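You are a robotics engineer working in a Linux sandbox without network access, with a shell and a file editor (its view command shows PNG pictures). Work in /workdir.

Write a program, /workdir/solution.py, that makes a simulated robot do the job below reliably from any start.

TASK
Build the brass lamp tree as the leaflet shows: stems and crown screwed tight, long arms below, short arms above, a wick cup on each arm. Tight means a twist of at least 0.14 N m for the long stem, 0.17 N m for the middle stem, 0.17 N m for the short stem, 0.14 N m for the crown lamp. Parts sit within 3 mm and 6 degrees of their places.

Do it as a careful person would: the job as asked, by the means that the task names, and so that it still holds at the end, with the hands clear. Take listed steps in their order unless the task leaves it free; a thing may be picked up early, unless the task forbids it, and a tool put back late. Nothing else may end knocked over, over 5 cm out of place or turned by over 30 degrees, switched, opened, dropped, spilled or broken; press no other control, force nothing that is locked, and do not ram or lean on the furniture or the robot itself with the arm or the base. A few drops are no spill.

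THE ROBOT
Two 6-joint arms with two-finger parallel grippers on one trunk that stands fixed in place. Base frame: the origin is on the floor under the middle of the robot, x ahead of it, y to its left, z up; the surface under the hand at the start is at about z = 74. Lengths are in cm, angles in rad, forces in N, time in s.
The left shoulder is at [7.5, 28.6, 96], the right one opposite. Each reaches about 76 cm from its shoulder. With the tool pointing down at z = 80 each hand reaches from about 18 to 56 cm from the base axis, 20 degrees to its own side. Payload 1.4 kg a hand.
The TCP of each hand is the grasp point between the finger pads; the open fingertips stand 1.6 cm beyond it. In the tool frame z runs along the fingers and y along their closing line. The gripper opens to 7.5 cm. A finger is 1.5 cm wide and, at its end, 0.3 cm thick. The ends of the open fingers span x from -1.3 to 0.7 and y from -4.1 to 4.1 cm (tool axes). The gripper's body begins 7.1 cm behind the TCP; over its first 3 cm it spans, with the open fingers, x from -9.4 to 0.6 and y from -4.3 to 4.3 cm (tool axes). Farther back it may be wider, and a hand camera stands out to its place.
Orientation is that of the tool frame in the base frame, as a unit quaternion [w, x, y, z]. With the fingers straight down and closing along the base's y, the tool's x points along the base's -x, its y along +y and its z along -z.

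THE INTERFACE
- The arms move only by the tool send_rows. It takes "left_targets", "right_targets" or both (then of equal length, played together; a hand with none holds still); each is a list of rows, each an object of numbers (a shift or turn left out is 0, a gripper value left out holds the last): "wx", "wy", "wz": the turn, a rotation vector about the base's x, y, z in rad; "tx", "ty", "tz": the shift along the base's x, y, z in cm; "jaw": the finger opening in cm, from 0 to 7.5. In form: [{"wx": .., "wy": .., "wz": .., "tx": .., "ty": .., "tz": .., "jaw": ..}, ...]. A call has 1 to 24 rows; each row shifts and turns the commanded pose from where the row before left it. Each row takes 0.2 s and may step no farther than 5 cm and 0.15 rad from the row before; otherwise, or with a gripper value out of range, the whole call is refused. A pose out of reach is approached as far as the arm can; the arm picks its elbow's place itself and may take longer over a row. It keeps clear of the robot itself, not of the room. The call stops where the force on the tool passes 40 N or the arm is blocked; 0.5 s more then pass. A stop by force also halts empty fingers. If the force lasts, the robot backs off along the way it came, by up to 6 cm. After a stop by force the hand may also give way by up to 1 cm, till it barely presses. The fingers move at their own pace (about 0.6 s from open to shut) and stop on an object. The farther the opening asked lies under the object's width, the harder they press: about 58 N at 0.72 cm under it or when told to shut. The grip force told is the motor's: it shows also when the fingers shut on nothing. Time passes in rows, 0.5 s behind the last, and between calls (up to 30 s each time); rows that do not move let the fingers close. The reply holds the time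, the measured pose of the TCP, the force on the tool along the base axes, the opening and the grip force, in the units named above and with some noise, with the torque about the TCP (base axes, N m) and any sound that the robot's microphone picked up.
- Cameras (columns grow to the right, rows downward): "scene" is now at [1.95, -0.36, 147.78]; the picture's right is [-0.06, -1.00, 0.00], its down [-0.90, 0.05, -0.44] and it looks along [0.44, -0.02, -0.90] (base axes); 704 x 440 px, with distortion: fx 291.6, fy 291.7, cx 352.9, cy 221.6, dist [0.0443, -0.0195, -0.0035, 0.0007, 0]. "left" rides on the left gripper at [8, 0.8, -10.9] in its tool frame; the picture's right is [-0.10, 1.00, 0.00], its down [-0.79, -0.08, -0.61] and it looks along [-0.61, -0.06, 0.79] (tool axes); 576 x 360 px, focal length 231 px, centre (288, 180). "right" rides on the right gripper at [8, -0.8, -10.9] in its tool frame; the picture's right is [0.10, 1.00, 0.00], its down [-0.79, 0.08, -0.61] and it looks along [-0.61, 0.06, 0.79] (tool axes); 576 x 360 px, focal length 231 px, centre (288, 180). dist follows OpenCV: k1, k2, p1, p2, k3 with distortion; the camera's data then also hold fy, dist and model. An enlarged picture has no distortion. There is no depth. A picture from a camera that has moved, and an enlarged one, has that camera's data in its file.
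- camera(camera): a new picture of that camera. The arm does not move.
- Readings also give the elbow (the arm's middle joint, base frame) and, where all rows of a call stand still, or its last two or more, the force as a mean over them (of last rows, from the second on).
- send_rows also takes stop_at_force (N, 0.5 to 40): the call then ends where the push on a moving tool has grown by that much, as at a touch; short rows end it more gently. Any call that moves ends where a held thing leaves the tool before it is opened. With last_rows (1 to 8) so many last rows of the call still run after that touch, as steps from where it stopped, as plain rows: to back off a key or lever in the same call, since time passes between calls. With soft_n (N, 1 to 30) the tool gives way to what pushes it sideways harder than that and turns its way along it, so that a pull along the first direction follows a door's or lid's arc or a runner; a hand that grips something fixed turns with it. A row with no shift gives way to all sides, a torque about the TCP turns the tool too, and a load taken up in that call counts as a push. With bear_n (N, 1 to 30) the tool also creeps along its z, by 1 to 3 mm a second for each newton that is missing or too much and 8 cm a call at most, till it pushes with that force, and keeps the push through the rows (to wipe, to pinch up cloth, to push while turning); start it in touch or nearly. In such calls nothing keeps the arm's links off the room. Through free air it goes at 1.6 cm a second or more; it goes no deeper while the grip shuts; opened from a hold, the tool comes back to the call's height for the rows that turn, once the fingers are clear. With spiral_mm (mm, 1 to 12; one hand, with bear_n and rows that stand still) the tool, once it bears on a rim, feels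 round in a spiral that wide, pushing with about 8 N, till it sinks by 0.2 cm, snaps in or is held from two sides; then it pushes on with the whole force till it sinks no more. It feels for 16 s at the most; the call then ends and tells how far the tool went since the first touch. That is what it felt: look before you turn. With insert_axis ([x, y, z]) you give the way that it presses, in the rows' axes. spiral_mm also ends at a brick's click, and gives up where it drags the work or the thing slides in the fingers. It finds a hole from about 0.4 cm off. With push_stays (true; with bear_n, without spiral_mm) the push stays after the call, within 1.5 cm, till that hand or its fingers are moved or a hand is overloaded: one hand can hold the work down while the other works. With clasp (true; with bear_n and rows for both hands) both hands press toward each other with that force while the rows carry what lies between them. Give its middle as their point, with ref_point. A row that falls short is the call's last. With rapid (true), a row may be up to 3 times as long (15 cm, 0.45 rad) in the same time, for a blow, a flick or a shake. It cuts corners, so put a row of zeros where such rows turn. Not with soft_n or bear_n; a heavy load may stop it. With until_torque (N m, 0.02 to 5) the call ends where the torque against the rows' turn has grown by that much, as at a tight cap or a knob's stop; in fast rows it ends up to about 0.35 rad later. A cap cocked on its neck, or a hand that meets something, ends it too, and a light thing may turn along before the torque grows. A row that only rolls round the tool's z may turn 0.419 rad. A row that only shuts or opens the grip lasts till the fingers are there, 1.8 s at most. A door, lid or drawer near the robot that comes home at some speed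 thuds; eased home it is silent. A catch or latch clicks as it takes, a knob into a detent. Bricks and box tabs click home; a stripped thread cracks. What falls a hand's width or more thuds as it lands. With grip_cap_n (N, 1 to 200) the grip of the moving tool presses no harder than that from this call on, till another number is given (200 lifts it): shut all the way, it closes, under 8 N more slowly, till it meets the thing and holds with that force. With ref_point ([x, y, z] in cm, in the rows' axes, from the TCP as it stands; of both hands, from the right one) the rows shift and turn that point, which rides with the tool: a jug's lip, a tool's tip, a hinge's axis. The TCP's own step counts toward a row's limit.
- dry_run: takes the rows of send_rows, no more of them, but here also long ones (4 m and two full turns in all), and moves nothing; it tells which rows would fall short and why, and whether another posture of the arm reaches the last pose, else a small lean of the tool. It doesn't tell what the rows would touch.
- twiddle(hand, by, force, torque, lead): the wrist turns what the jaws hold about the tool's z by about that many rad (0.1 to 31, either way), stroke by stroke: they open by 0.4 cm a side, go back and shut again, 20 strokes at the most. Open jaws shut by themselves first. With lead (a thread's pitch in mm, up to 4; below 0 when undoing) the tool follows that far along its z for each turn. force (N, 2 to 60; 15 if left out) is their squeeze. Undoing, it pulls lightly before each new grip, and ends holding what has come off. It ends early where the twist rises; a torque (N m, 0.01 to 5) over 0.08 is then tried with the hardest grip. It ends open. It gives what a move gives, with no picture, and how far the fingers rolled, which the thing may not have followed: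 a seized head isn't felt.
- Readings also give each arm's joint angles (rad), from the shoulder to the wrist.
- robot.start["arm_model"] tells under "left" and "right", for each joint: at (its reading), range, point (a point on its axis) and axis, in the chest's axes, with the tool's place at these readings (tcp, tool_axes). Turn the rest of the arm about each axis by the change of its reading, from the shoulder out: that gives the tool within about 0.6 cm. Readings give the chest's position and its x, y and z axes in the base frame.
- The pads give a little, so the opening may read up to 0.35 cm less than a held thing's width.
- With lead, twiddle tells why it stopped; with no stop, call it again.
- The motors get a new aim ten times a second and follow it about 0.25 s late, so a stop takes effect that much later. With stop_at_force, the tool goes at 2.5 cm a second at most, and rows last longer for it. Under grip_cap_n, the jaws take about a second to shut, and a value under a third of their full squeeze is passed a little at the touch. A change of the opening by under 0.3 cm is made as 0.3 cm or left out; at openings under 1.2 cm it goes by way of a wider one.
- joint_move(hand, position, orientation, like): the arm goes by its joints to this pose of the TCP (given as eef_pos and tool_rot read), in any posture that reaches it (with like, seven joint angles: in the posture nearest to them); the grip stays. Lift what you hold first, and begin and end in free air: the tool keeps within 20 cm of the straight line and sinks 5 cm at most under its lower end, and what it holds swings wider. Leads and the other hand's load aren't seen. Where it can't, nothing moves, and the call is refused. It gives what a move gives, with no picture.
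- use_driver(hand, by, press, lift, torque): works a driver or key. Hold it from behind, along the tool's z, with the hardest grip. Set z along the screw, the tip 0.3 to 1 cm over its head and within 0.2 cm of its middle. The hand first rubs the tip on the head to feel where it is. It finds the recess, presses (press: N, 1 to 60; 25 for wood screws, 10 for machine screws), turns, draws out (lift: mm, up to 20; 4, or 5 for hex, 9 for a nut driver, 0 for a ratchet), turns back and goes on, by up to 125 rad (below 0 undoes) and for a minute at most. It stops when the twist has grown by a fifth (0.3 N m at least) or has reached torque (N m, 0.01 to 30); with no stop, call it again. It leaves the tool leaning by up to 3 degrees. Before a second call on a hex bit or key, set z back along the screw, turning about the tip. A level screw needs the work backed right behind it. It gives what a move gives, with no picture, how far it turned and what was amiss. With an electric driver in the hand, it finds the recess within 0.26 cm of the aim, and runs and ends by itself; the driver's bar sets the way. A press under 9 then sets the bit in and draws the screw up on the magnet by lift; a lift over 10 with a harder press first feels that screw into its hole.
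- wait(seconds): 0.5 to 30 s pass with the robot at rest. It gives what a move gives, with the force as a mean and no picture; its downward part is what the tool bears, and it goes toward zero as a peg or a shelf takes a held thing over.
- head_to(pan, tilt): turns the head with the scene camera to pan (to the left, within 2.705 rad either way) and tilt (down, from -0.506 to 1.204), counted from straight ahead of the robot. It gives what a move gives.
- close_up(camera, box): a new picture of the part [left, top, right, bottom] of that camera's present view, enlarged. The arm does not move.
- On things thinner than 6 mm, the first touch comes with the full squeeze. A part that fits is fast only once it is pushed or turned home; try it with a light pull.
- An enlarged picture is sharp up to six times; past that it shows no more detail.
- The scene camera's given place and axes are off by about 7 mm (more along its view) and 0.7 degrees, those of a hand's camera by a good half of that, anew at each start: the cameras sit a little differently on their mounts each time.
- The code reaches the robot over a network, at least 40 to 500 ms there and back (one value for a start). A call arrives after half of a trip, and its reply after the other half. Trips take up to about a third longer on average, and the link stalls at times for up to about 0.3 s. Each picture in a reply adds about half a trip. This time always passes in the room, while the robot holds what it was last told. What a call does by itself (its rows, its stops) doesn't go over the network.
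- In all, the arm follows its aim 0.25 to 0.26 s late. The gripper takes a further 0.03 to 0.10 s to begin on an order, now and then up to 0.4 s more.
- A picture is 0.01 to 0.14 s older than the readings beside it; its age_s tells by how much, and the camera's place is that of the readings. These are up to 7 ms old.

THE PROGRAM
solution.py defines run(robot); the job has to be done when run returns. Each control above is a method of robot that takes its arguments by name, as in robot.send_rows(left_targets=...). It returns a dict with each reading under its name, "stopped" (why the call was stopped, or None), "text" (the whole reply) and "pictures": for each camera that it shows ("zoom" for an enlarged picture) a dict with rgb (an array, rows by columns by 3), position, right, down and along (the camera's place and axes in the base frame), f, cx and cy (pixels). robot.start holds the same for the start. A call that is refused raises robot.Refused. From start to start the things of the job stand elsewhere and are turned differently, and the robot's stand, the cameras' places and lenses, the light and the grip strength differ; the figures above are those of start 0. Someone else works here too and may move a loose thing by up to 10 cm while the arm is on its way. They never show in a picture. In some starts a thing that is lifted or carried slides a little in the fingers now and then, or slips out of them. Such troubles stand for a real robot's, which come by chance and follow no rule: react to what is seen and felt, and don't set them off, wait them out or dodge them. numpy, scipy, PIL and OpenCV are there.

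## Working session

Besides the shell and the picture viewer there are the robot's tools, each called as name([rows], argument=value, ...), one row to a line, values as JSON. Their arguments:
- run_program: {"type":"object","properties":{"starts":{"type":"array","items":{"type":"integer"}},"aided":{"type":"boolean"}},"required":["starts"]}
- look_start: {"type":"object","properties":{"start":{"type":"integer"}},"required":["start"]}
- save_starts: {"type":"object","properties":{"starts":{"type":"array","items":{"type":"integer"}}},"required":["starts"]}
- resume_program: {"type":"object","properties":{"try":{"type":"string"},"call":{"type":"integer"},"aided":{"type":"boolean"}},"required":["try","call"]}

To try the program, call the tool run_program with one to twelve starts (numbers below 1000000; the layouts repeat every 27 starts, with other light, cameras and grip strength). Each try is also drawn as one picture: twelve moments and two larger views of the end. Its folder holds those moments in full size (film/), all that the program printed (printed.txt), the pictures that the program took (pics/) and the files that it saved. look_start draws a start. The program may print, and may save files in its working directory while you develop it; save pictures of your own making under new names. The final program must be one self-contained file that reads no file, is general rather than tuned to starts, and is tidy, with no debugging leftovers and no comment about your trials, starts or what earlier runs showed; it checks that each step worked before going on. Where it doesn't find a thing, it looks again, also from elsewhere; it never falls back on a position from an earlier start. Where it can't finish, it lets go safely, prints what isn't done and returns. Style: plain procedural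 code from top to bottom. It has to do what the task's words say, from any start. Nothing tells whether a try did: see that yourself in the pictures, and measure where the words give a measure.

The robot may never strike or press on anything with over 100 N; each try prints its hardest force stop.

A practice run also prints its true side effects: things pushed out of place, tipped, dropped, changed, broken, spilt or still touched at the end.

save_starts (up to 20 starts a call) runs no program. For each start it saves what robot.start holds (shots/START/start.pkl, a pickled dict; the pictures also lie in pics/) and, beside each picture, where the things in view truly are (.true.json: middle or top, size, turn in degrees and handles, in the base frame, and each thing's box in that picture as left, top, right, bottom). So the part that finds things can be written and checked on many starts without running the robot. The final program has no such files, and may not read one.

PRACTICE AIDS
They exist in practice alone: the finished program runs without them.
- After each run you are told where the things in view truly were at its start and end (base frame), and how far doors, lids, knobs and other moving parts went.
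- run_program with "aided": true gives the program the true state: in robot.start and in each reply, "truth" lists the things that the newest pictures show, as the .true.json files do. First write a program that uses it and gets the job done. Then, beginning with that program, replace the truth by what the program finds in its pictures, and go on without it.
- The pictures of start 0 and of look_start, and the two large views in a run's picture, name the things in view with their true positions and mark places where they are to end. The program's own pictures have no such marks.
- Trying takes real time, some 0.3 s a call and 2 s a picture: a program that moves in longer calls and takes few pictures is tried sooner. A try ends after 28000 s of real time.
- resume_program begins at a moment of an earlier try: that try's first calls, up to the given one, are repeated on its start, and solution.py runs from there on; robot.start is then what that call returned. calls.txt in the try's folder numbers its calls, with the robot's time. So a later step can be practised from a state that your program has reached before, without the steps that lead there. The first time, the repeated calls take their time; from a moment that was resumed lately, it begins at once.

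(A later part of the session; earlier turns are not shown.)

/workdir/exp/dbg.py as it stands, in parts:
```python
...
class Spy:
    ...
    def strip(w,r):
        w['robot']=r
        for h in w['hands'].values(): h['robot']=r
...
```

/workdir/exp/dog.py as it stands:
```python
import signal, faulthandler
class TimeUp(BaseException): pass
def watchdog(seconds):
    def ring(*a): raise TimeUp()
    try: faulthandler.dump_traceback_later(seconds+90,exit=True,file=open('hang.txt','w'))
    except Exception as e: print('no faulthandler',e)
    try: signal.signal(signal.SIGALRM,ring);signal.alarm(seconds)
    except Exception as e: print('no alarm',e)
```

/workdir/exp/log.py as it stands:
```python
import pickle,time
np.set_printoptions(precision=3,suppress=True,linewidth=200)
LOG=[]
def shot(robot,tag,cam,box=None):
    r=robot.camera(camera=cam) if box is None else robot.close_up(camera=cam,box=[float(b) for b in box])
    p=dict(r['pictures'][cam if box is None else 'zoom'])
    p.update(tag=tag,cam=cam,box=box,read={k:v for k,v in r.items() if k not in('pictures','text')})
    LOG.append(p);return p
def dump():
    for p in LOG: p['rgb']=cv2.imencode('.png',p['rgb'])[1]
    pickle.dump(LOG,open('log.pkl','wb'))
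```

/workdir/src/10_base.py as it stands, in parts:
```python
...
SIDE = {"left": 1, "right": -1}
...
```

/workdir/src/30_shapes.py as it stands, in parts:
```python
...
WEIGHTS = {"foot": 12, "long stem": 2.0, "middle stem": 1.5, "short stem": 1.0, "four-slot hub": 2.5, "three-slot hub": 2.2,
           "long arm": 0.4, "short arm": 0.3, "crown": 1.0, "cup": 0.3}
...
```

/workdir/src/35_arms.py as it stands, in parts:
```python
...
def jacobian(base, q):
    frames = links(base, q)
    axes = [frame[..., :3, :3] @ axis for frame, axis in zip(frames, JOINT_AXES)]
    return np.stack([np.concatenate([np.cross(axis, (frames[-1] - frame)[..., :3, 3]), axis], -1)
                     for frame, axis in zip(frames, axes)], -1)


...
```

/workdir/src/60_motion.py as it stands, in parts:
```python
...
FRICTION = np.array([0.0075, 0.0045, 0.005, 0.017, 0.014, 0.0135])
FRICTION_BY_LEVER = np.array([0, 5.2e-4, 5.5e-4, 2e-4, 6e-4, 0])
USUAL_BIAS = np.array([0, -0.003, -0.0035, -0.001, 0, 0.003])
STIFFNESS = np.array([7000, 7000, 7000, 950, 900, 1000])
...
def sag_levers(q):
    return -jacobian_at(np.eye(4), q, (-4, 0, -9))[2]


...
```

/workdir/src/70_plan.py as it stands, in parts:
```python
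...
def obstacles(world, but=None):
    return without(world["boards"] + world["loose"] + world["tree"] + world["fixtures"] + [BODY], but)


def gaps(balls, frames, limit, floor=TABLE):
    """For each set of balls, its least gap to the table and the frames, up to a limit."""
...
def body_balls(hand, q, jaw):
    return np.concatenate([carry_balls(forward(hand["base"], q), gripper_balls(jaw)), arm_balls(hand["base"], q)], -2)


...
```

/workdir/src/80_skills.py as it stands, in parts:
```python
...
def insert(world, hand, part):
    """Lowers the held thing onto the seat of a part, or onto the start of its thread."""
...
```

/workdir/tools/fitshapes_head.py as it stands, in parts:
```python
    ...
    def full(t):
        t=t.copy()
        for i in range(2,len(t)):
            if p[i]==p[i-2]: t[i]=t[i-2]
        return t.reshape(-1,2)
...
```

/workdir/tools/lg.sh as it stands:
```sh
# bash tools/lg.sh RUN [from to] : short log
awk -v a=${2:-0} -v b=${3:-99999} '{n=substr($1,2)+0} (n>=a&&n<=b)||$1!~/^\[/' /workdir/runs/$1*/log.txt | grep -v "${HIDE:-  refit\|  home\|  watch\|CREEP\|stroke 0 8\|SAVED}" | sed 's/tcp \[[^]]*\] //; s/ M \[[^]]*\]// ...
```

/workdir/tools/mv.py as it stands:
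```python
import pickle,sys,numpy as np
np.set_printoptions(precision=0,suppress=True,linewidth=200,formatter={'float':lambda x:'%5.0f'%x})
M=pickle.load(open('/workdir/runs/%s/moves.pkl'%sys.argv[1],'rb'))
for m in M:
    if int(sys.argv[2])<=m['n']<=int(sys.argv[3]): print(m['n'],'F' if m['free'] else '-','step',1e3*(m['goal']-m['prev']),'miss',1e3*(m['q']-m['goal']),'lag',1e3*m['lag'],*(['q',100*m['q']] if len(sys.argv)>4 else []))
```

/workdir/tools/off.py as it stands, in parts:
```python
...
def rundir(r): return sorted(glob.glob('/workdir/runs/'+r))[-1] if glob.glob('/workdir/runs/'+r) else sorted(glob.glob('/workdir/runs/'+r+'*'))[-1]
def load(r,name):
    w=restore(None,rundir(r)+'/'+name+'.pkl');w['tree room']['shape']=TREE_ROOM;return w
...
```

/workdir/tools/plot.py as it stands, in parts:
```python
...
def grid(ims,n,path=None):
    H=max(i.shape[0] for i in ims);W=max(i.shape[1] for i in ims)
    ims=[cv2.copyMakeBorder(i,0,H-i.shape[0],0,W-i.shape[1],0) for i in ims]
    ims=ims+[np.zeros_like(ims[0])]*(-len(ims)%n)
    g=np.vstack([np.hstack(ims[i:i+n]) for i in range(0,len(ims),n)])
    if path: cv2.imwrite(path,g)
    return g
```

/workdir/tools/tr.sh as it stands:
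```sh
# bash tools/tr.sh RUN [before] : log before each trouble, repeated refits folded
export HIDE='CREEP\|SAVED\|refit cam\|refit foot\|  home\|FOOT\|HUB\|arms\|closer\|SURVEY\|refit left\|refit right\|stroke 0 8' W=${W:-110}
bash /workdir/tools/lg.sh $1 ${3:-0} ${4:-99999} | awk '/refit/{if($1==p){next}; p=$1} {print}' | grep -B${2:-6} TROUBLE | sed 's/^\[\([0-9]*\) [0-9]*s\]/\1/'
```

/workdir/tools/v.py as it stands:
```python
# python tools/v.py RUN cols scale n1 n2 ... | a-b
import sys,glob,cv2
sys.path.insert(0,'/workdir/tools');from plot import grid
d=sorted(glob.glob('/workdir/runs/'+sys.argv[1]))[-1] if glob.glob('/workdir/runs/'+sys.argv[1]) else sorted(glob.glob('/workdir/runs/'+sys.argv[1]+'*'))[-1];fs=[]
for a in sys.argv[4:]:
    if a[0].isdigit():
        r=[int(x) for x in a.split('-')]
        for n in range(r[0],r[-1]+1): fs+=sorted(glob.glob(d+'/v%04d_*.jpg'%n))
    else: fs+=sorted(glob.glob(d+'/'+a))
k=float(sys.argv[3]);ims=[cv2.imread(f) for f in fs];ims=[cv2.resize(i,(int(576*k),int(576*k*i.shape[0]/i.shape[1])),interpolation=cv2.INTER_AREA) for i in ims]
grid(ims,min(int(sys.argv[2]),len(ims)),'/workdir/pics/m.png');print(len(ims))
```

```bash
cd /workdir && python tools/mv.py 028_start44 776 788 q; python tools/mv.py 028_start29 913 922 q;  python tools/mv.py 028_start29 757 763 q; python tools/v.py 028_start44 4 0.55 'v0778_[0-9].jpg' 779 780 788 789 790 851 855 908 962 >/dev/null; python - <<'E'
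import sys,glob,cv2
sys.path.insert(0,'/workdir/tools');from plot import grid
s=open('/workdir/tools/v.py').read()
s=s.replace("fs+=sorted(glob.glob(d+'/v%04d_*.jpg'%n))","fs+=sorted(glob.glob(d+'/v%04d_*.jpg'%n),key=os.path.getmtime)[-1:]").replace("import sys,","import os,sys,")
open('/workdir/tools/v.py','w').write(s)
E
python tools/v.py 028_start44 4 0.55 778-780 795 788-790 801 851 855 908 962
```

```text
777 - step [    0   200   400     0     0     0] miss [   -0    -1    13    -7    -0    14] lag [   -0    18     2     3     1   -16] q [   64    16   160   133    21  -126]
781 F step [    4    10    17   -31    -9     0] miss [   -1     3    -7    -2     3     2] lag [    9    16    21   -20   -16    -4] q [   64    18   161   130    21  -126]
782 F step [    0   -22    43   -33    -0    -6] miss [   -4     1    -4     2     3    -3] lag [    4   -26    24   -22    -3   -13] q [   64    16   165   126    21  -127]
783 F step [    0     2     0     0     1     8] miss [   -1    -0     0    -2     4    -2] lag [    2    16     2    -3    12    14] q [   64    16   165   126    22  -126]
784 F step [    0     0     0     4    -1    -6] miss [   -0     0    -1     9    -2     4] lag [    1    -5     4     3   -14   -16] q [   64    16   165   127    21  -127]
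785 F step [    0     0     0    -8     3    -4] miss [    3    -1     1    -7     1     0] lag [   -3    -4     2   -18    13   -16] q [   64    16   165   126    22  -127]
786 F step [    0     0     0     7    -5     0] miss [    0     1    -1     3     2     0] lag [    0    -6     3     5   -17    -2] q [   64    16   165   127    21  -127]
787 F step [    0     0     0    -2    -2     0] miss [    0    -0     0    -0     1     0] lag [    0    -5     2   -20   -17    -2] q [   64    16   165   127    21  -127]
913 - step [-1698   239   -32  -125   100  -398] miss [   -8     3     2   -13     1     5] lag [    1    16   -26    -6    13   -16] q [  -20    24   152   117    10   -39]
917 F step [   10   -17    52   -38    -4    -6] miss [   -0    -1     3    -3    -4     2] lag [    8   -27    13   -15   -10   -13] q [  -19    22   158   113     9   -39]
918 F step [    0   -17    32   -33     3     0] miss [   -1     4    -1     1     4     1] lag [    2   -31    14   -17    12     0] q [  -20    20   161   110    10   -39]
919 F step [    0    -3     0     0     0    -5] miss [   -2    -1     0    -2     0    -1] lag [    2   -29    -6     1    -0   -12] q [  -20    20   161   110    10   -40]
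920 F step [    0     0     0     2     3     0] miss [    1     1     0    -2    -0     2] lag [   -1    -7    -6    17    12     0] q [  -20    20   161   110    10   -40]
921 F step [    0     0     0     2    -2     0] miss [   -0    -0     0    -1    -1     0] lag [    0    -6    -6    21   -11     2] q [  -20    20   161   110    10   -40]
757 - step [-1690   262   -64   -60    57  -391] miss [  -13     9   -11    -6     3    -3] lag [    5     9   -13   -12    10    -8] q [  -20    26   148   124     7   -39]
761 F step [   17    -0    41   -34    -7     8] miss [   -4    -0     3    -5    -2     2] lag [   11    -4    12   -12   -11    14] q [  -19    26   152   120     6   -38]
762 F step [    0   -22    37   -34     9    -4] miss [   -2     4    -7     5     2     1] lag [    4   -31    19   -18    13   -12] q [  -19    24   155   117     7   -38]
12
```

View /workdir/pics/m.png

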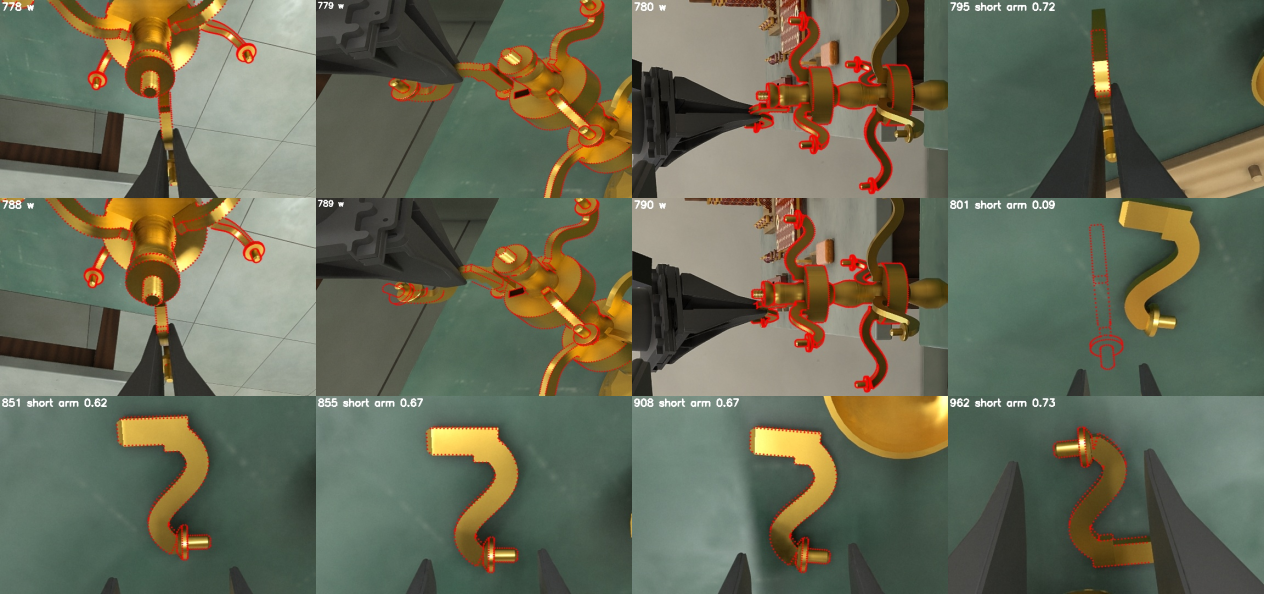

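```bash
cd /workdir && bash tools/tr.sh 028_start30 5 0 640; echo; bash tools/tr.sh 028_start31 7 0 700; echo; bash tools/tr.sh 028_start40 6
```

```text
81 PICK the long stem right [33.5 12.8 75.6] up 0.00 w 2.78 lean 27 cost 0.31
84 refit long stem 0.78 [ 4.3 -1.2 0.8] [-1. -0. -2.]
86 refit long stem 0.78 [-0.4 -0.2 0. ] [-1. -0. 4.]
91 jaw 2.7
92 STOPPED send_rows stopped in row 8 (right hand): the held thing left the tool; the commanded pose is
92 TROUBLE the right arm was stopped: stopped in row 8 (right hand): the held thing left the tool; the 
--
283 PICK the middle stem left [55.1 21.2 76.1] up -0.04 w 2.16 lean 40 cost 1.99
285 refit middle stem 0.85 [-1.9 0.2 -0.5] [-3. 1. -4.]
287 refit middle stem 0.82 [-0.6 -2.9 -0.1] [-2. 0. -5.]
290 jaw 2.08
292 refit middle stem 0.14 [0. 0. 0.] [0. 0. 0.]
292 TROUBLE the middle stem slipped
--
584 refit short stem 0.70 [-0.3 -0.5 0.6] [ -1. -18. -0.]
586 watch 1 0.81 [0.7] [187.] [-0.2 0. 0.2]
586 SEAT short stem [-0.6 -0.2 0.7] [-11. -15. -0.]
586 PICK the long arm right [26.5 3.2 75.4] up 1.00 w 0.50 lean 11 cost 0.14
587 SOUND right hand out of reach, approached as far as the arm can: row 13 (row 13: the arm would meet
587 TROUBLE the right arm was stopped: out of reach
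629 PICK the long arm right [26.3 3.2 75.9] up 1.00 w 0.50 lean 6 cost 0.23
632 SOUND right hand out of reach, approached as far as the arm can: row 7 (row 7: the arm would meet 
632 TROUBLE the right arm was stopped: out of reach

42 SITE right [ 34.8 -36.5] D 28.9 crowd 2.6 cost 8.6 [ 30. 20. 103.]
42 PICK the cup right [ 31.3 -32. 75.5] up 1.00 w 3.90 lean 13 cost 1.14
44 refit cup 0.00 [0. 0. 0.] [0. 0. 0.]
44 TROUBLE the cup is not where it was
--
353 refit middle stem 0.72 [0.6 0.2 1.5] [-4. 11. 0.]
355 watch 2 0.79 [0.7 0.75] [212. 190.] [-0.4 -0.2 -1.7]
355 SEAT middle stem [-0.1 -0.2 -0.1] [ 1. -2. -0.]
355 PICK the three-slot hub right [31.3 2.8 74.9] up 1.00 w 5.00 lean 1 cost 0.02
359 refit three-slot hub 0.88 [-0.8 3.2 0.4] [ 7. -1. 1.]
362 refit three-slot hub 0.87 [-0.5 -0.5 0.1] [-5. 1. 2.]
366 STOPPED send_rows stopped in row 4 (right hand): the force on the tool passed its limit at 41 N (th
366 TROUBLE the right arm was stopped: stopped in row 4 (right hand): the force on the tool passed its 
--
673 watch 2 0.80 [0.78 0.89] [294. 166.] [ 0.2 0.1 -0.1]
673 SEAT long arm [ 0.2 -0.4 0.2] [20. 20. -8.]
673 PICK the long arm right [ 67.1 -42.7 75.4] up 0.99 w 0.59 lean 36 cost 1.38
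675 refit long arm 0.83 [ 1.3 3.4 -1.4] [ 9. -7. 8.]
676 refit long arm 0.83 [ 0.1 0. -0.1] [ 0. 1. -0.]
685 jaw 0.3
686 STOPPED send_rows stopped in row 4 (right hand): the held thing left the tool; the commanded pose 
686 TROUBLE the right arm was stopped: stopped in row 4 (right hand): the held thing left the tool; th

60 refit cup 0.86 [-0.2 -0.8 0.4] [-2. 4. 0.]
60 PICK the cup right [ 78. -34.1 75.5] up 1.00 w 2.11 lean 63 cost 5.17
62 refit cup 0.66 [ 1.5 1.5 -0.2] [ 0. -1. -12.]
66 refit cup 0.71 [ 1.4 -0.7 1.1] [ 2. -2. 3.]
71 jaw 1.92
73 refit cup 0.07 [0. 0. 0.] [0. 0. 0.]
73 TROUBLE the cup slipped
76 SET DOWN [57.1 -6.4 74. ] up 1.00
78 refit cup 0.22 [0. 0. 0.] [0. 0. 0.]
82 refit cup 0.15 [0. 0. 0.] [0. 0. 0.]
82 TROUBLE the cup did not stay as it was set down
--
574 refit long arm 0.85 [ 0.3 -0.9 0.8] [ 1. -1. -0.]
578 jaw 0.45
580 refit long arm 0.88 [1.3 0.1 0.5] [-8. -2. -3.]
580 INSERT long arm lean 35
582 refit long arm 0.30 [0. 0. 0.] [0. 0. 0.]
584 watch 3 0.70 [0.3 0.24 0.64] [265. 105. 257.] [ 5.5 -0.1 1.3]
584 TROUBLE the long arm slipped
--
694 pushed [ -0.5 -0.4 -18. ] [ 5. -2. -1.] jaw 0.45 F [-2.3, -2.3, 7.0]
697 refit long arm 0.78 [ 0.3 -0.5 0.6] [27. 38. -3.]
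699 watch 3 0.80 [0.76 0.85 0.82] [179. 291. 292.] [0.2 0.1 0.1]
699 SEAT long arm [-0.1 0.2 -0.1] [-34. 32. -3.]
699 PICK the long arm right [ 62.2 -21.4 77.7] up 0.99 w 0.59 lean 55 cost 1.43
701 refit long arm 0.24 [0. 0. 0.] [0. 0. 0.]
701 TROUBLE the long arm is not where it was
--
820 refit long arm 0.84 [-0.8 1.5 0.2] [ 2. -4. 1.]
822 jaw 0.4
824 refit long arm 0.88 [-0.5 -0. -0.3] [ 22. 160. -9.]
828 INSERT long arm lean 16
830 refit long arm 0.00 [0. 0. 0.] [0. 0. 0.]
832 watch 3 0.79 [0. 0.19 0.3 ] [ 0. 25. 67.] [-5.5 -0.2 -3.9]
832 TROUBLE the long arm slipped
835 SET DOWN [42. -1.7 75.8] up 0.99
840 refit long arm 0.76 [-9. 0.1 -2.9] [ -56. -221. 14.]
852 refit long arm 0.22 [0. 0. 0.] [0. 0. 0.]
852 TROUBLE the long arm did not stay as it was set down
```

```bash
cd /workdir && grep -h 'SOUND right hand out' runs/028_start30/log.txt | cut -c1-250 | head -2; python tools/mv.py 028_start31 356 366 q; cat > /tmp/a.py <<'E'
exec(open('/workdir/tools/off.py').read())
for r,t in (('028_start31','t366'),('028_start30','t587'),('028_start30','t632')):
    w=load(r,t)
    for h in w['hands'].values(): print(h['q'],h['T'][:3,3],h['reply'][h['side']+'_contact_force'])
    b=body_balls(h,h['q'],h['jaw']);print([(f.get('kind'),gaps(b,[f],9,0).round(1)) for f in obstacles(w)+[w['hands']['left']] if gaps(b,[f],9,0)<5])
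ims=[]
for r,ns in (('028_start30',(287,292)),('028_start31',(676,)),('028_start40',(66,73,580,582,583,701,824,830,840))):
    for n in ns: ims.append(cv2.resize(cv2.imread(sorted(glob.glob(rundir(r)+'/v%04d_*'%n),key=os.path.getmtime)[0]),(320,200),interpolation=cv2.INTER_AREA))
grid(ims,4,'/workdir/pics/m.png')
E
python /tmp/a.py
```

```text
[587 963s] SOUND right hand out of reach, approached as far as the arm can: row 13 (row 13: the arm would meet the robot's body; short by 1.0 cm and 0.035 rad)
[632 1018s] SOUND right hand out of reach, approached as far as the arm can: row 7 (row 7: the arm would meet the robot's body; short by 0.7 cm and 0.035 rad)
357 - step [ 2384   616 -1178  1471   181 -1350] miss [    7     6    -7    -3     2     9] lag [    0    11   -17    15    12   -20] q [  151     1   154   130     0     1]
358 - step [  130   838  -955  -289  1003   470] miss [    2    -7     8   -11    -5     8] lag [    6    36   -27    -4    15     9] q [   98    79   144    93    -1   -63]
360 F step [    0    25     0   -20    12    -5] miss [    0   -17     4   -18    -5     4] lag [   -0    41    -7     0    19   -15] q [   98    80   144    89    -0   -63]
361 F step [    2    15     0    14     0     0] miss [    2    -2     5     2     0     0] lag [    7    39    -8    18     3    -2] q [   99    81   145    90    -0   -63]
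363 F step [   -0    28     7   -34    -0    -2] miss [   -0   -31    22    32    -2     1] lag [   -0    70    -9   -36     5   -18] q [   99    84   149    87    -0   -64]
364 F step [    0    32   -21   -35     3     0] miss [   -2   -18    -1    54    -2     5] lag [    1    84   -25   -82    21    -9] q [   98    85   146    88    -0   -63]
365 F step [    0    18     0   -52     6    -8] miss [   -2   -17     1    50    -4     6] lag [    2    98   -15  -106    27   -27] q [   98    85   146    88    -0   -63]
[1.507 0.006 1.543 1.297 0.002 0.009] [  7.272  60.176 104.583] [-0.4, -4.3, -4.6]
[ 0.986  0.892  1.449  0.816 -0.038 -0.651] [31.95   3.081 75.862] [0.1, 0.8, 3.8]
[('three-slot hub', np.float64(-0.2)), ('short stem', np.float64(3.0)), (None, np.float64(2.9))]
[-0.279  0.392  1.379  1.28  -1.418 -1.545] [ 38.152   2.544 115.887] [-4.9, 0.0, -1.0]
[ 1.147  0.719  1.565  0.957 -0.194 -1.173] [28.372  1.326 81.882] [-3.3, -6.2, 0.6]
[('cup', np.float64(4.3)), ('long arm', np.float64(4.5)), (None, np.float64(0.8))]
[ 1.506 -0.012  1.56   1.295 -0.003  0.005] [  9.317  58.536 104.391] [0.8, -0.5, -4.1]
[ 1.109  0.663  1.617  0.9   -0.068 -1.204] [27.97   1.703 81.943] [0.2, 0.5, 2.4]
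[('cup', np.float64(4.7)), ('long arm', np.float64(4.2)), (None, np.float64(0.9))]
```

View /workdir/pics/m.png

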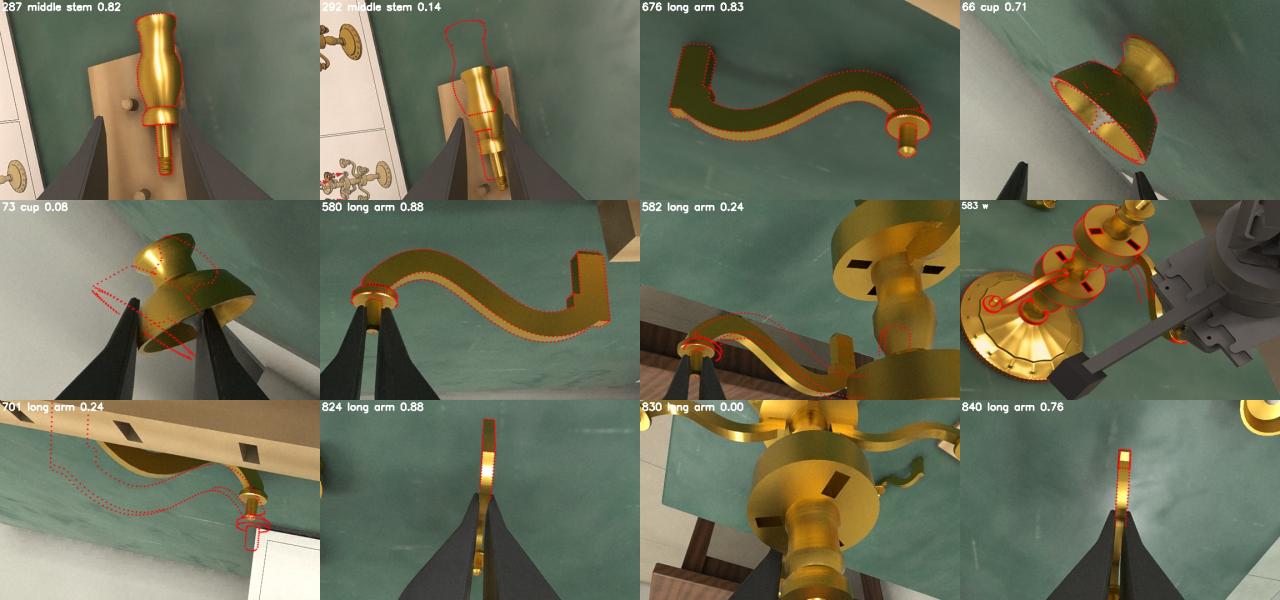

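```bash
cd /workdir && cat > tools/vv.py <<'E'
# python tools/vv.py cols width RUN:n,n,a-b ...   (first snap of each call; n+ for the last)
import os,sys,glob,cv2
sys.path.insert(0,'/workdir/tools');from plot import grid
ims=[];W=int(sys.argv[2])
for a in sys.argv[3:]:
    r,ns=a.split(':');d=sorted(glob.glob('/workdir/runs/'+r.replace('_','_start')))[-1]
    for s in ns.split(','):
        k=-1 if s[-1]=='+' else 0;t=[int(x) for x in s.strip('+').split('-')]
        for n in range(t[0],t[-1]+1):
            f=sorted(glob.glob(d+'/v%04d_*'%n),key=os.path.getmtime)
            if f: ims.append(cv2.resize(cv2.imread(f[k]),(W,W*5//8),interpolation=cv2.INTER_AREA))
grid(ims,min(int(sys.argv[1]),len(ims)),'/workdir/pics/m.png')
E
python tools/vv.py 4 320 028_31:359,362 028_29:526,534,536,541,589,828; bash tools/lg.sh 028_start29 520 541; python tools/mv.py 028_start29 535 541 q; bash tools/lg.sh 028_start31 44 110 | cut -c1-150;  bash tools/lg.sh 028_start31 367 425 | grep 'SURV\|PICK\|gone' | cut -c1-150
```

```text
[522 927s] SEAT long arm [ 0. 0.2 -0.3] [-6. 31. 5.]
[522 927s] PICK the long arm right [ 68. -32.6 75.4] up 0.99 w 0.50 lean 44 cost 1.95
[532 944s] jaw 0.42
[534 946s] SET DOWN [51.8 5.1 75.8] up 0.99
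[541 958s] TROUBLE the long arm did not stay as it was set down
535 - step [  361   150    51    48   188  -122] miss [   10    11   -15     8    -4     0] lag [   -3    13    29     6    21   -14] q [   58   110    95    61    64   -80]
537 F step [  -11     7    62   -95    27     8] miss [   -1     2    -4     2    -5     6] lag [   -7    22    18   -25    23    10] q [   56   111   108    42    69   -78]
538 - step [    0    20     5   -26    -0     0] miss [    1    -4    -4    -3     2    -2] lag [   -1    29    23   -19     2    -0] q [   56   112   109    39    69   -78]
540 F step [   -0   -30   -20    51     0    -0] miss [    1    -1     9   -13    -0     1] lag [   -1   -37   -29    30     4    -3] q [   56   106   106    48    69   -78]
[44 80s] TROUBLE the cup is not where it was
[62 92s] SURVEY ['cup'] [('cup', ([ 31., -41., 75.]), (0.9))] [[83. 47. 75.]]
[64 100s] closer cup [ 30.8 -41. 75.8] 0.89 [0.73 0.8 ] [258. 308.]
[64 100s] closer cup [ 30.8 -41. 75.8] 0.90 [0.73 0.81] [258. 303.]
[64 100s] PICK the cup right [ 30.8 -41. 75.8] up 1.00 w 3.90 lean 6 cost 1.15
[71 111s] jaw 3.8
[73 114s] SET DOWN [ 32.9 -11.7 74. ] up 1.00
[80 125s] PICK the foot right [42.8 -4.2 76.4] up 1.00 w 2.58 lean 0 cost 0.00
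[88 142s] jaw 2.6
[90 145s] SET DOWN [ 34.8 -36.5 74. ] up 1.00
[98 159s] PICK the long stem left [58.6 30.1 75.2] up -0.02 w 2.16 lean 24 cost 2.12
[107 175s] jaw 2.1
[109 178s] SET DOWN [49.7 -5.6 74. ] up 1.00
[403 722s] SURVEY ['three-slot hub'] [('three-slot hub', ([33., 3., 75.]), (0.95))] [[83. 47. 75.]]
[405 731s] PICK the three-slot hub right [32.5 3.2 75. ] up 1.00 w 5.00 lean 4 cost 0.03
```

View /workdir/pics/m.png

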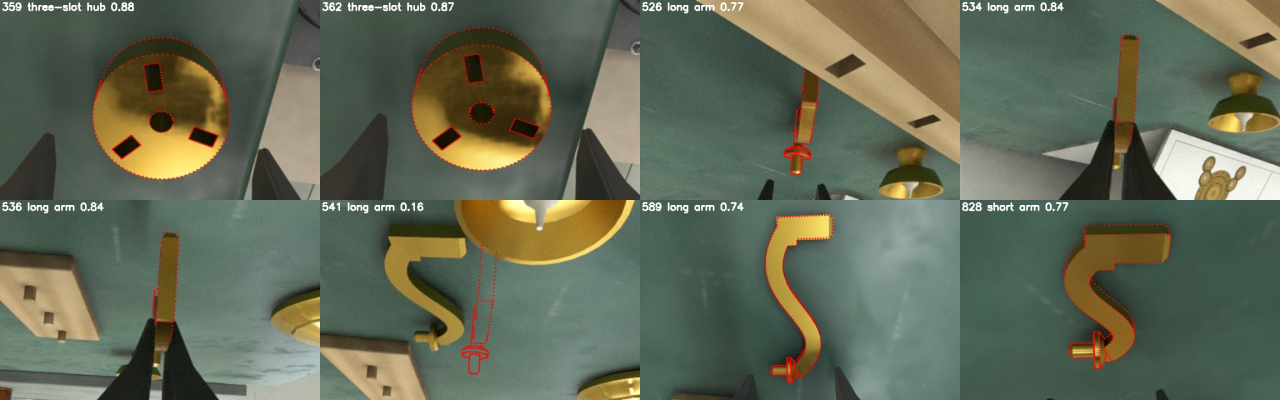

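```bash
cd /workdir && cat > /tmp/a.py <<'E'
exec(open('/workdir/tools/off.py').read())
S=[]
for d in sorted(glob.glob('/workdir/runs/028_*')+glob.glob('/workdir/runs/026*')):
    M=pickle.load(open(d+'/moves.pkl','rb'))
    for side in SIDE:
        L=[m for m in M if m['side']==side and (m['free'] or abs(m['goal']-m['q0']).max()>.25 and m['pace']==1)]
        if len(L)>60:
            for m in L:
                m['lev']=sag_levers(m['goal']);m['load']=(WEIGHTS[m['held']] if m['held'] else 0)*jacobian(np.eye(4),m['goal'])[2]/STIFFNESS;m['step']=m['goal']-m['prev']
            S.append((d[-2:]+side[0],{k:np.array([m[k] for m in L]) for k in('lev','load','step','lag','free','q','goal','pace','q0')}))
pickle.dump(S,open('/tmp/S.pkl','wb'))
np.set_printoptions(precision=1)
for n,s in S:
    out=[]
    for j in range(6):
        i=s['free']&(abs(s['step'][:,j])>.008)&(s['q'][:,2]>.9);w=np.sign(s['step'][i,j]);y=(s['lag']-s['load'])[i,j]*1e3;l=s['lev'][i,j]
        pred=(USUAL_BIAS[j]+w*(FRICTION[j]+FRICTION_BY_LEVER[j]*abs(l)))*1e3;A=np.c_[w*0+1,w];c=np.linalg.lstsq(A,y-pred,rcond=None)[0]
        out.append('%4.1f %4.1f (%3.1f|%4.1f)'%(*c,np.std(y-pred-A@c),np.sqrt(np.mean((s['q']-s['goal'])[i,j]**2))*1e3))
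    print(n,'%3d'%s['free'].sum(),'  '.join(out))
E
python /tmp/a.py
```

```text
10r 184  4.5  1.9 (3.6| 3.9)  -2.3  1.5 (4.5| 4.4)   0.4  0.2 (5.8| 5.9)  -3.6  1.5 (18.2| 7.7)   4.3  0.7 (20.2| 6.4)  -2.2  0.9 (4.6| 3.8)
27l  18 -0.3 -0.3 (0.0| 0.5)  -2.6  0.7 (3.7| 4.9)   2.7 -3.7 (6.7| 8.6)  -1.6 -1.0 (7.7| 9.2)   0.0  0.0 (nan| nan)  -1.6  1.6 (2.2| 3.9)
27r 248  1.5  1.8 (3.5| 3.9)   5.1  2.6 (10.8| 8.1)  -1.7  0.6 (9.7| 8.3)  -8.3  0.6 (18.7|13.1)  -2.4 10.8 (17.7|10.9)   6.1  9.7 (18.6|14.9)
28r 171  3.2  7.2 (6.5| 5.6)   6.2  2.4 (9.4| 7.5)  -1.9  3.6 (9.8| 9.0)  -9.0  1.6 (15.9|10.0)  -2.5  3.2 (3.2| 4.1)  -9.9  5.4 (14.6| 8.2)
29l 201 -1.0  2.2 (3.6| 4.3)  -4.6  3.8 (8.0| 6.9)   5.3 -0.8 (8.4| 7.1)   2.1 -1.1 (9.8| 9.4)  -2.1  4.2 (7.0| 6.5)  -9.5  2.2 (6.4| 8.9)
29r  33  1.2  0.4 (0.3| 1.0)  -2.3  0.1 (4.4| 4.6)  -0.7 -2.6 (4.8| 5.8)   2.0 -1.2 (4.5| 4.9)   0.0 -1.8 (2.4| 3.1)  -4.1  0.7 (2.2| 4.6)
30l  34  1.9  1.9 (0.0| 3.8)  -1.0  4.2 (4.3| 5.6)   3.8 -4.0 (5.3| 7.4)  -1.1 -3.4 (5.9| 7.3)  -3.2  1.4 (3.3| 5.0)  -3.4  6.0 (0.0| 6.9)
30r  88  1.9  1.3 (1.7| 2.5)   2.7  2.2 (7.4| 6.1)  -3.6  2.7 (6.6| 5.8)   4.1  1.5 (10.3|11.6)  -1.0  6.9 (4.3| 5.8)  13.4 17.3 (9.6|14.1)
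31r 173 -7.1  1.0 (10.1| 7.5)   0.3  7.3 (15.2| 8.8)   3.9 -0.5 (13.5|10.7)  -1.5 -1.5 (13.6|11.0)   3.8  5.4 (9.3| 6.2)  -9.5  3.0 (8.5| 6.5)
40l  37 -1.3 -1.3 (2.6| 3.6)   1.0  0.9 (5.4| 6.3)  -3.6 -3.1 (10.7|10.6)   2.3 -2.0 (6.2| 6.0)   2.8  5.8 (1.4| 6.0)  -7.0 -0.3 (0.0| 6.0)
40r 191 -2.5  1.7 (5.3| 4.8)  -1.1  2.9 (7.9| 6.3)   4.5 -1.1 (10.6| 9.6)  -3.9 -1.0 (12.1| 8.9)   3.1  7.1 (8.9| 8.3)  -13.9  2.0 (12.0|10.8)
44l 210 -1.1  3.7 (4.6| 5.6)  -0.1  3.1 (5.9| 6.0)   3.9 -0.9 (8.1| 8.2)  -0.9 -0.7 (8.0| 7.1)   0.1  6.0 (7.0| 6.9)  -5.9  2.9 (7.8| 7.9)
numpy/_core/_methods.py:222: RuntimeWarning: Degrees of freedom <= 0 for slice
  ret = _var(a, axis=axis, dtype=dtype, out=out, ddof=ddof,
numpy/_core/_methods.py:180: RuntimeWarning: invalid value encountered in divide
  arrmean = um.true_divide(arrmean, div, out=arrmean,
numpy/_core/_methods.py:214: RuntimeWarning: invalid value encountered in scalar divide
  ret = ret.dtype.type(ret / rcount)
numpy/_core/fromnumeric.py:3860: RuntimeWarning: Mean of empty slice.
  return _methods._mean(a, axis=axis, dtype=dtype,
numpy/_core/_methods.py:144: RuntimeWarning: invalid value encountered in scalar divide
  ret = ret.dtype.type(ret / rcount)
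```

```bash
cd /workdir && cat tools/plot.py; cat > /tmp/a.py <<'E'
exec(open('/workdir/tools/off.py').read())
S=dict(pickle.load(open('/tmp/S.pkl','rb')));ims=[]
for n in ('27r','28r','40r','44l'):
    s=S[n]
    for j in range(6):
        im=np.full((200,260,3),255,np.uint8);w=np.sign(s['step'][:,j]);y=((s['lag']-s['load'])[:,j]-(USUAL_BIAS[j]+w*(FRICTION[j]+FRICTION_BY_LEVER[j]*abs(s['lev'][:,j]))))*1e3
        for v in(-20,0,20): cv2.line(im,(0,100-2*v),(260,100-2*v),(200,200,200))
        for k in np.flatnonzero(abs(s['q']-s['q0'])[:,j]>.004):
            if w[k]: cv2.circle(im,(int(k*255/len(y)),int(100-2*y[k])),1,(0,0,255) if w[k]>0 else (255,0,0),-1)
        cv2.putText(im,n+' j%d'%j,(3,14),0,.5,0);cv2.rectangle(im,(0,0),(259,199),0);ims.append(im)
grid(ims,6,'/workdir/pics/m.png')
E
python /tmp/a.py
```

```text
import numpy as np,cv2
COL=[(0,0,220),(0,150,0),(220,0,0),(0,150,200),(160,0,160),(120,120,0),(0,0,0)]
def plot(series,title='',size=(450,300),lines=True):
    W,H=size;im=np.full((H,W,3),255,np.uint8)
    X=np.concatenate([s[0] for s in series]);Y=np.concatenate([s[1] for s in series])
    x0,x1,y0,y1=X.min(),X.max()+1e-9,Y.min(),Y.max()+1e-9
    f=lambda x,y:(int(40+(x-x0)/(x1-x0)*(W-50)),int(H-20-(y-y0)/(y1-y0)*(H-40)))
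    def ticks(a,b):
        s=10**np.floor(np.log10((b-a)/2));s*=[m for m in (0.5,1,2,5,10) if (b-a)/(s*m)<=10][0]
        return np.arange(np.ceil(a/s),np.floor(b/s)+1)*s
    for x in ticks(x0,x1): cv2.line(im,f(x,y0),f(x,y1),(220,220,220));cv2.putText(im,'%g'%round(x,6),(f(x,y0)[0]-8,H-6),0,0.35,(0,0,0))
    for y in ticks(y0,y1): cv2.line(im,f(x0,y),f(x1,y),(220,220,220));cv2.putText(im,'%g'%round(y,6),(2,f(x0,y)[1]+4),0,0.35,(0,0,0))
    for k,(x,y) in enumerate(series):
        p=[f(a,b) for a,b in zip(x,y)]
        for q in p: cv2.circle(im,q,2,COL[k%7],-1)
        if lines: cv2.polylines(im,[np.array(p)],False,COL[k%7])
    cv2.putText(im,title,(45,13),0,0.45,(0,0,0))
    return im
def grid(ims,n,path=None):
    H=max(i.shape[0] for i in ims);W=max(i.shape[1] for i in ims)
    ims=[cv2.copyMakeBorder(i,0,H-i.shape[0],0,W-i.shape[1],0) for i in ims]
    ims=ims+[np.zeros_like(ims[0])]*(-len(ims)%n)
    g=np.vstack([np.hstack(ims[i:i+n]) for i in range(0,len(ims),n)])
    if path: cv2.imwrite(path,g)
    return g
```

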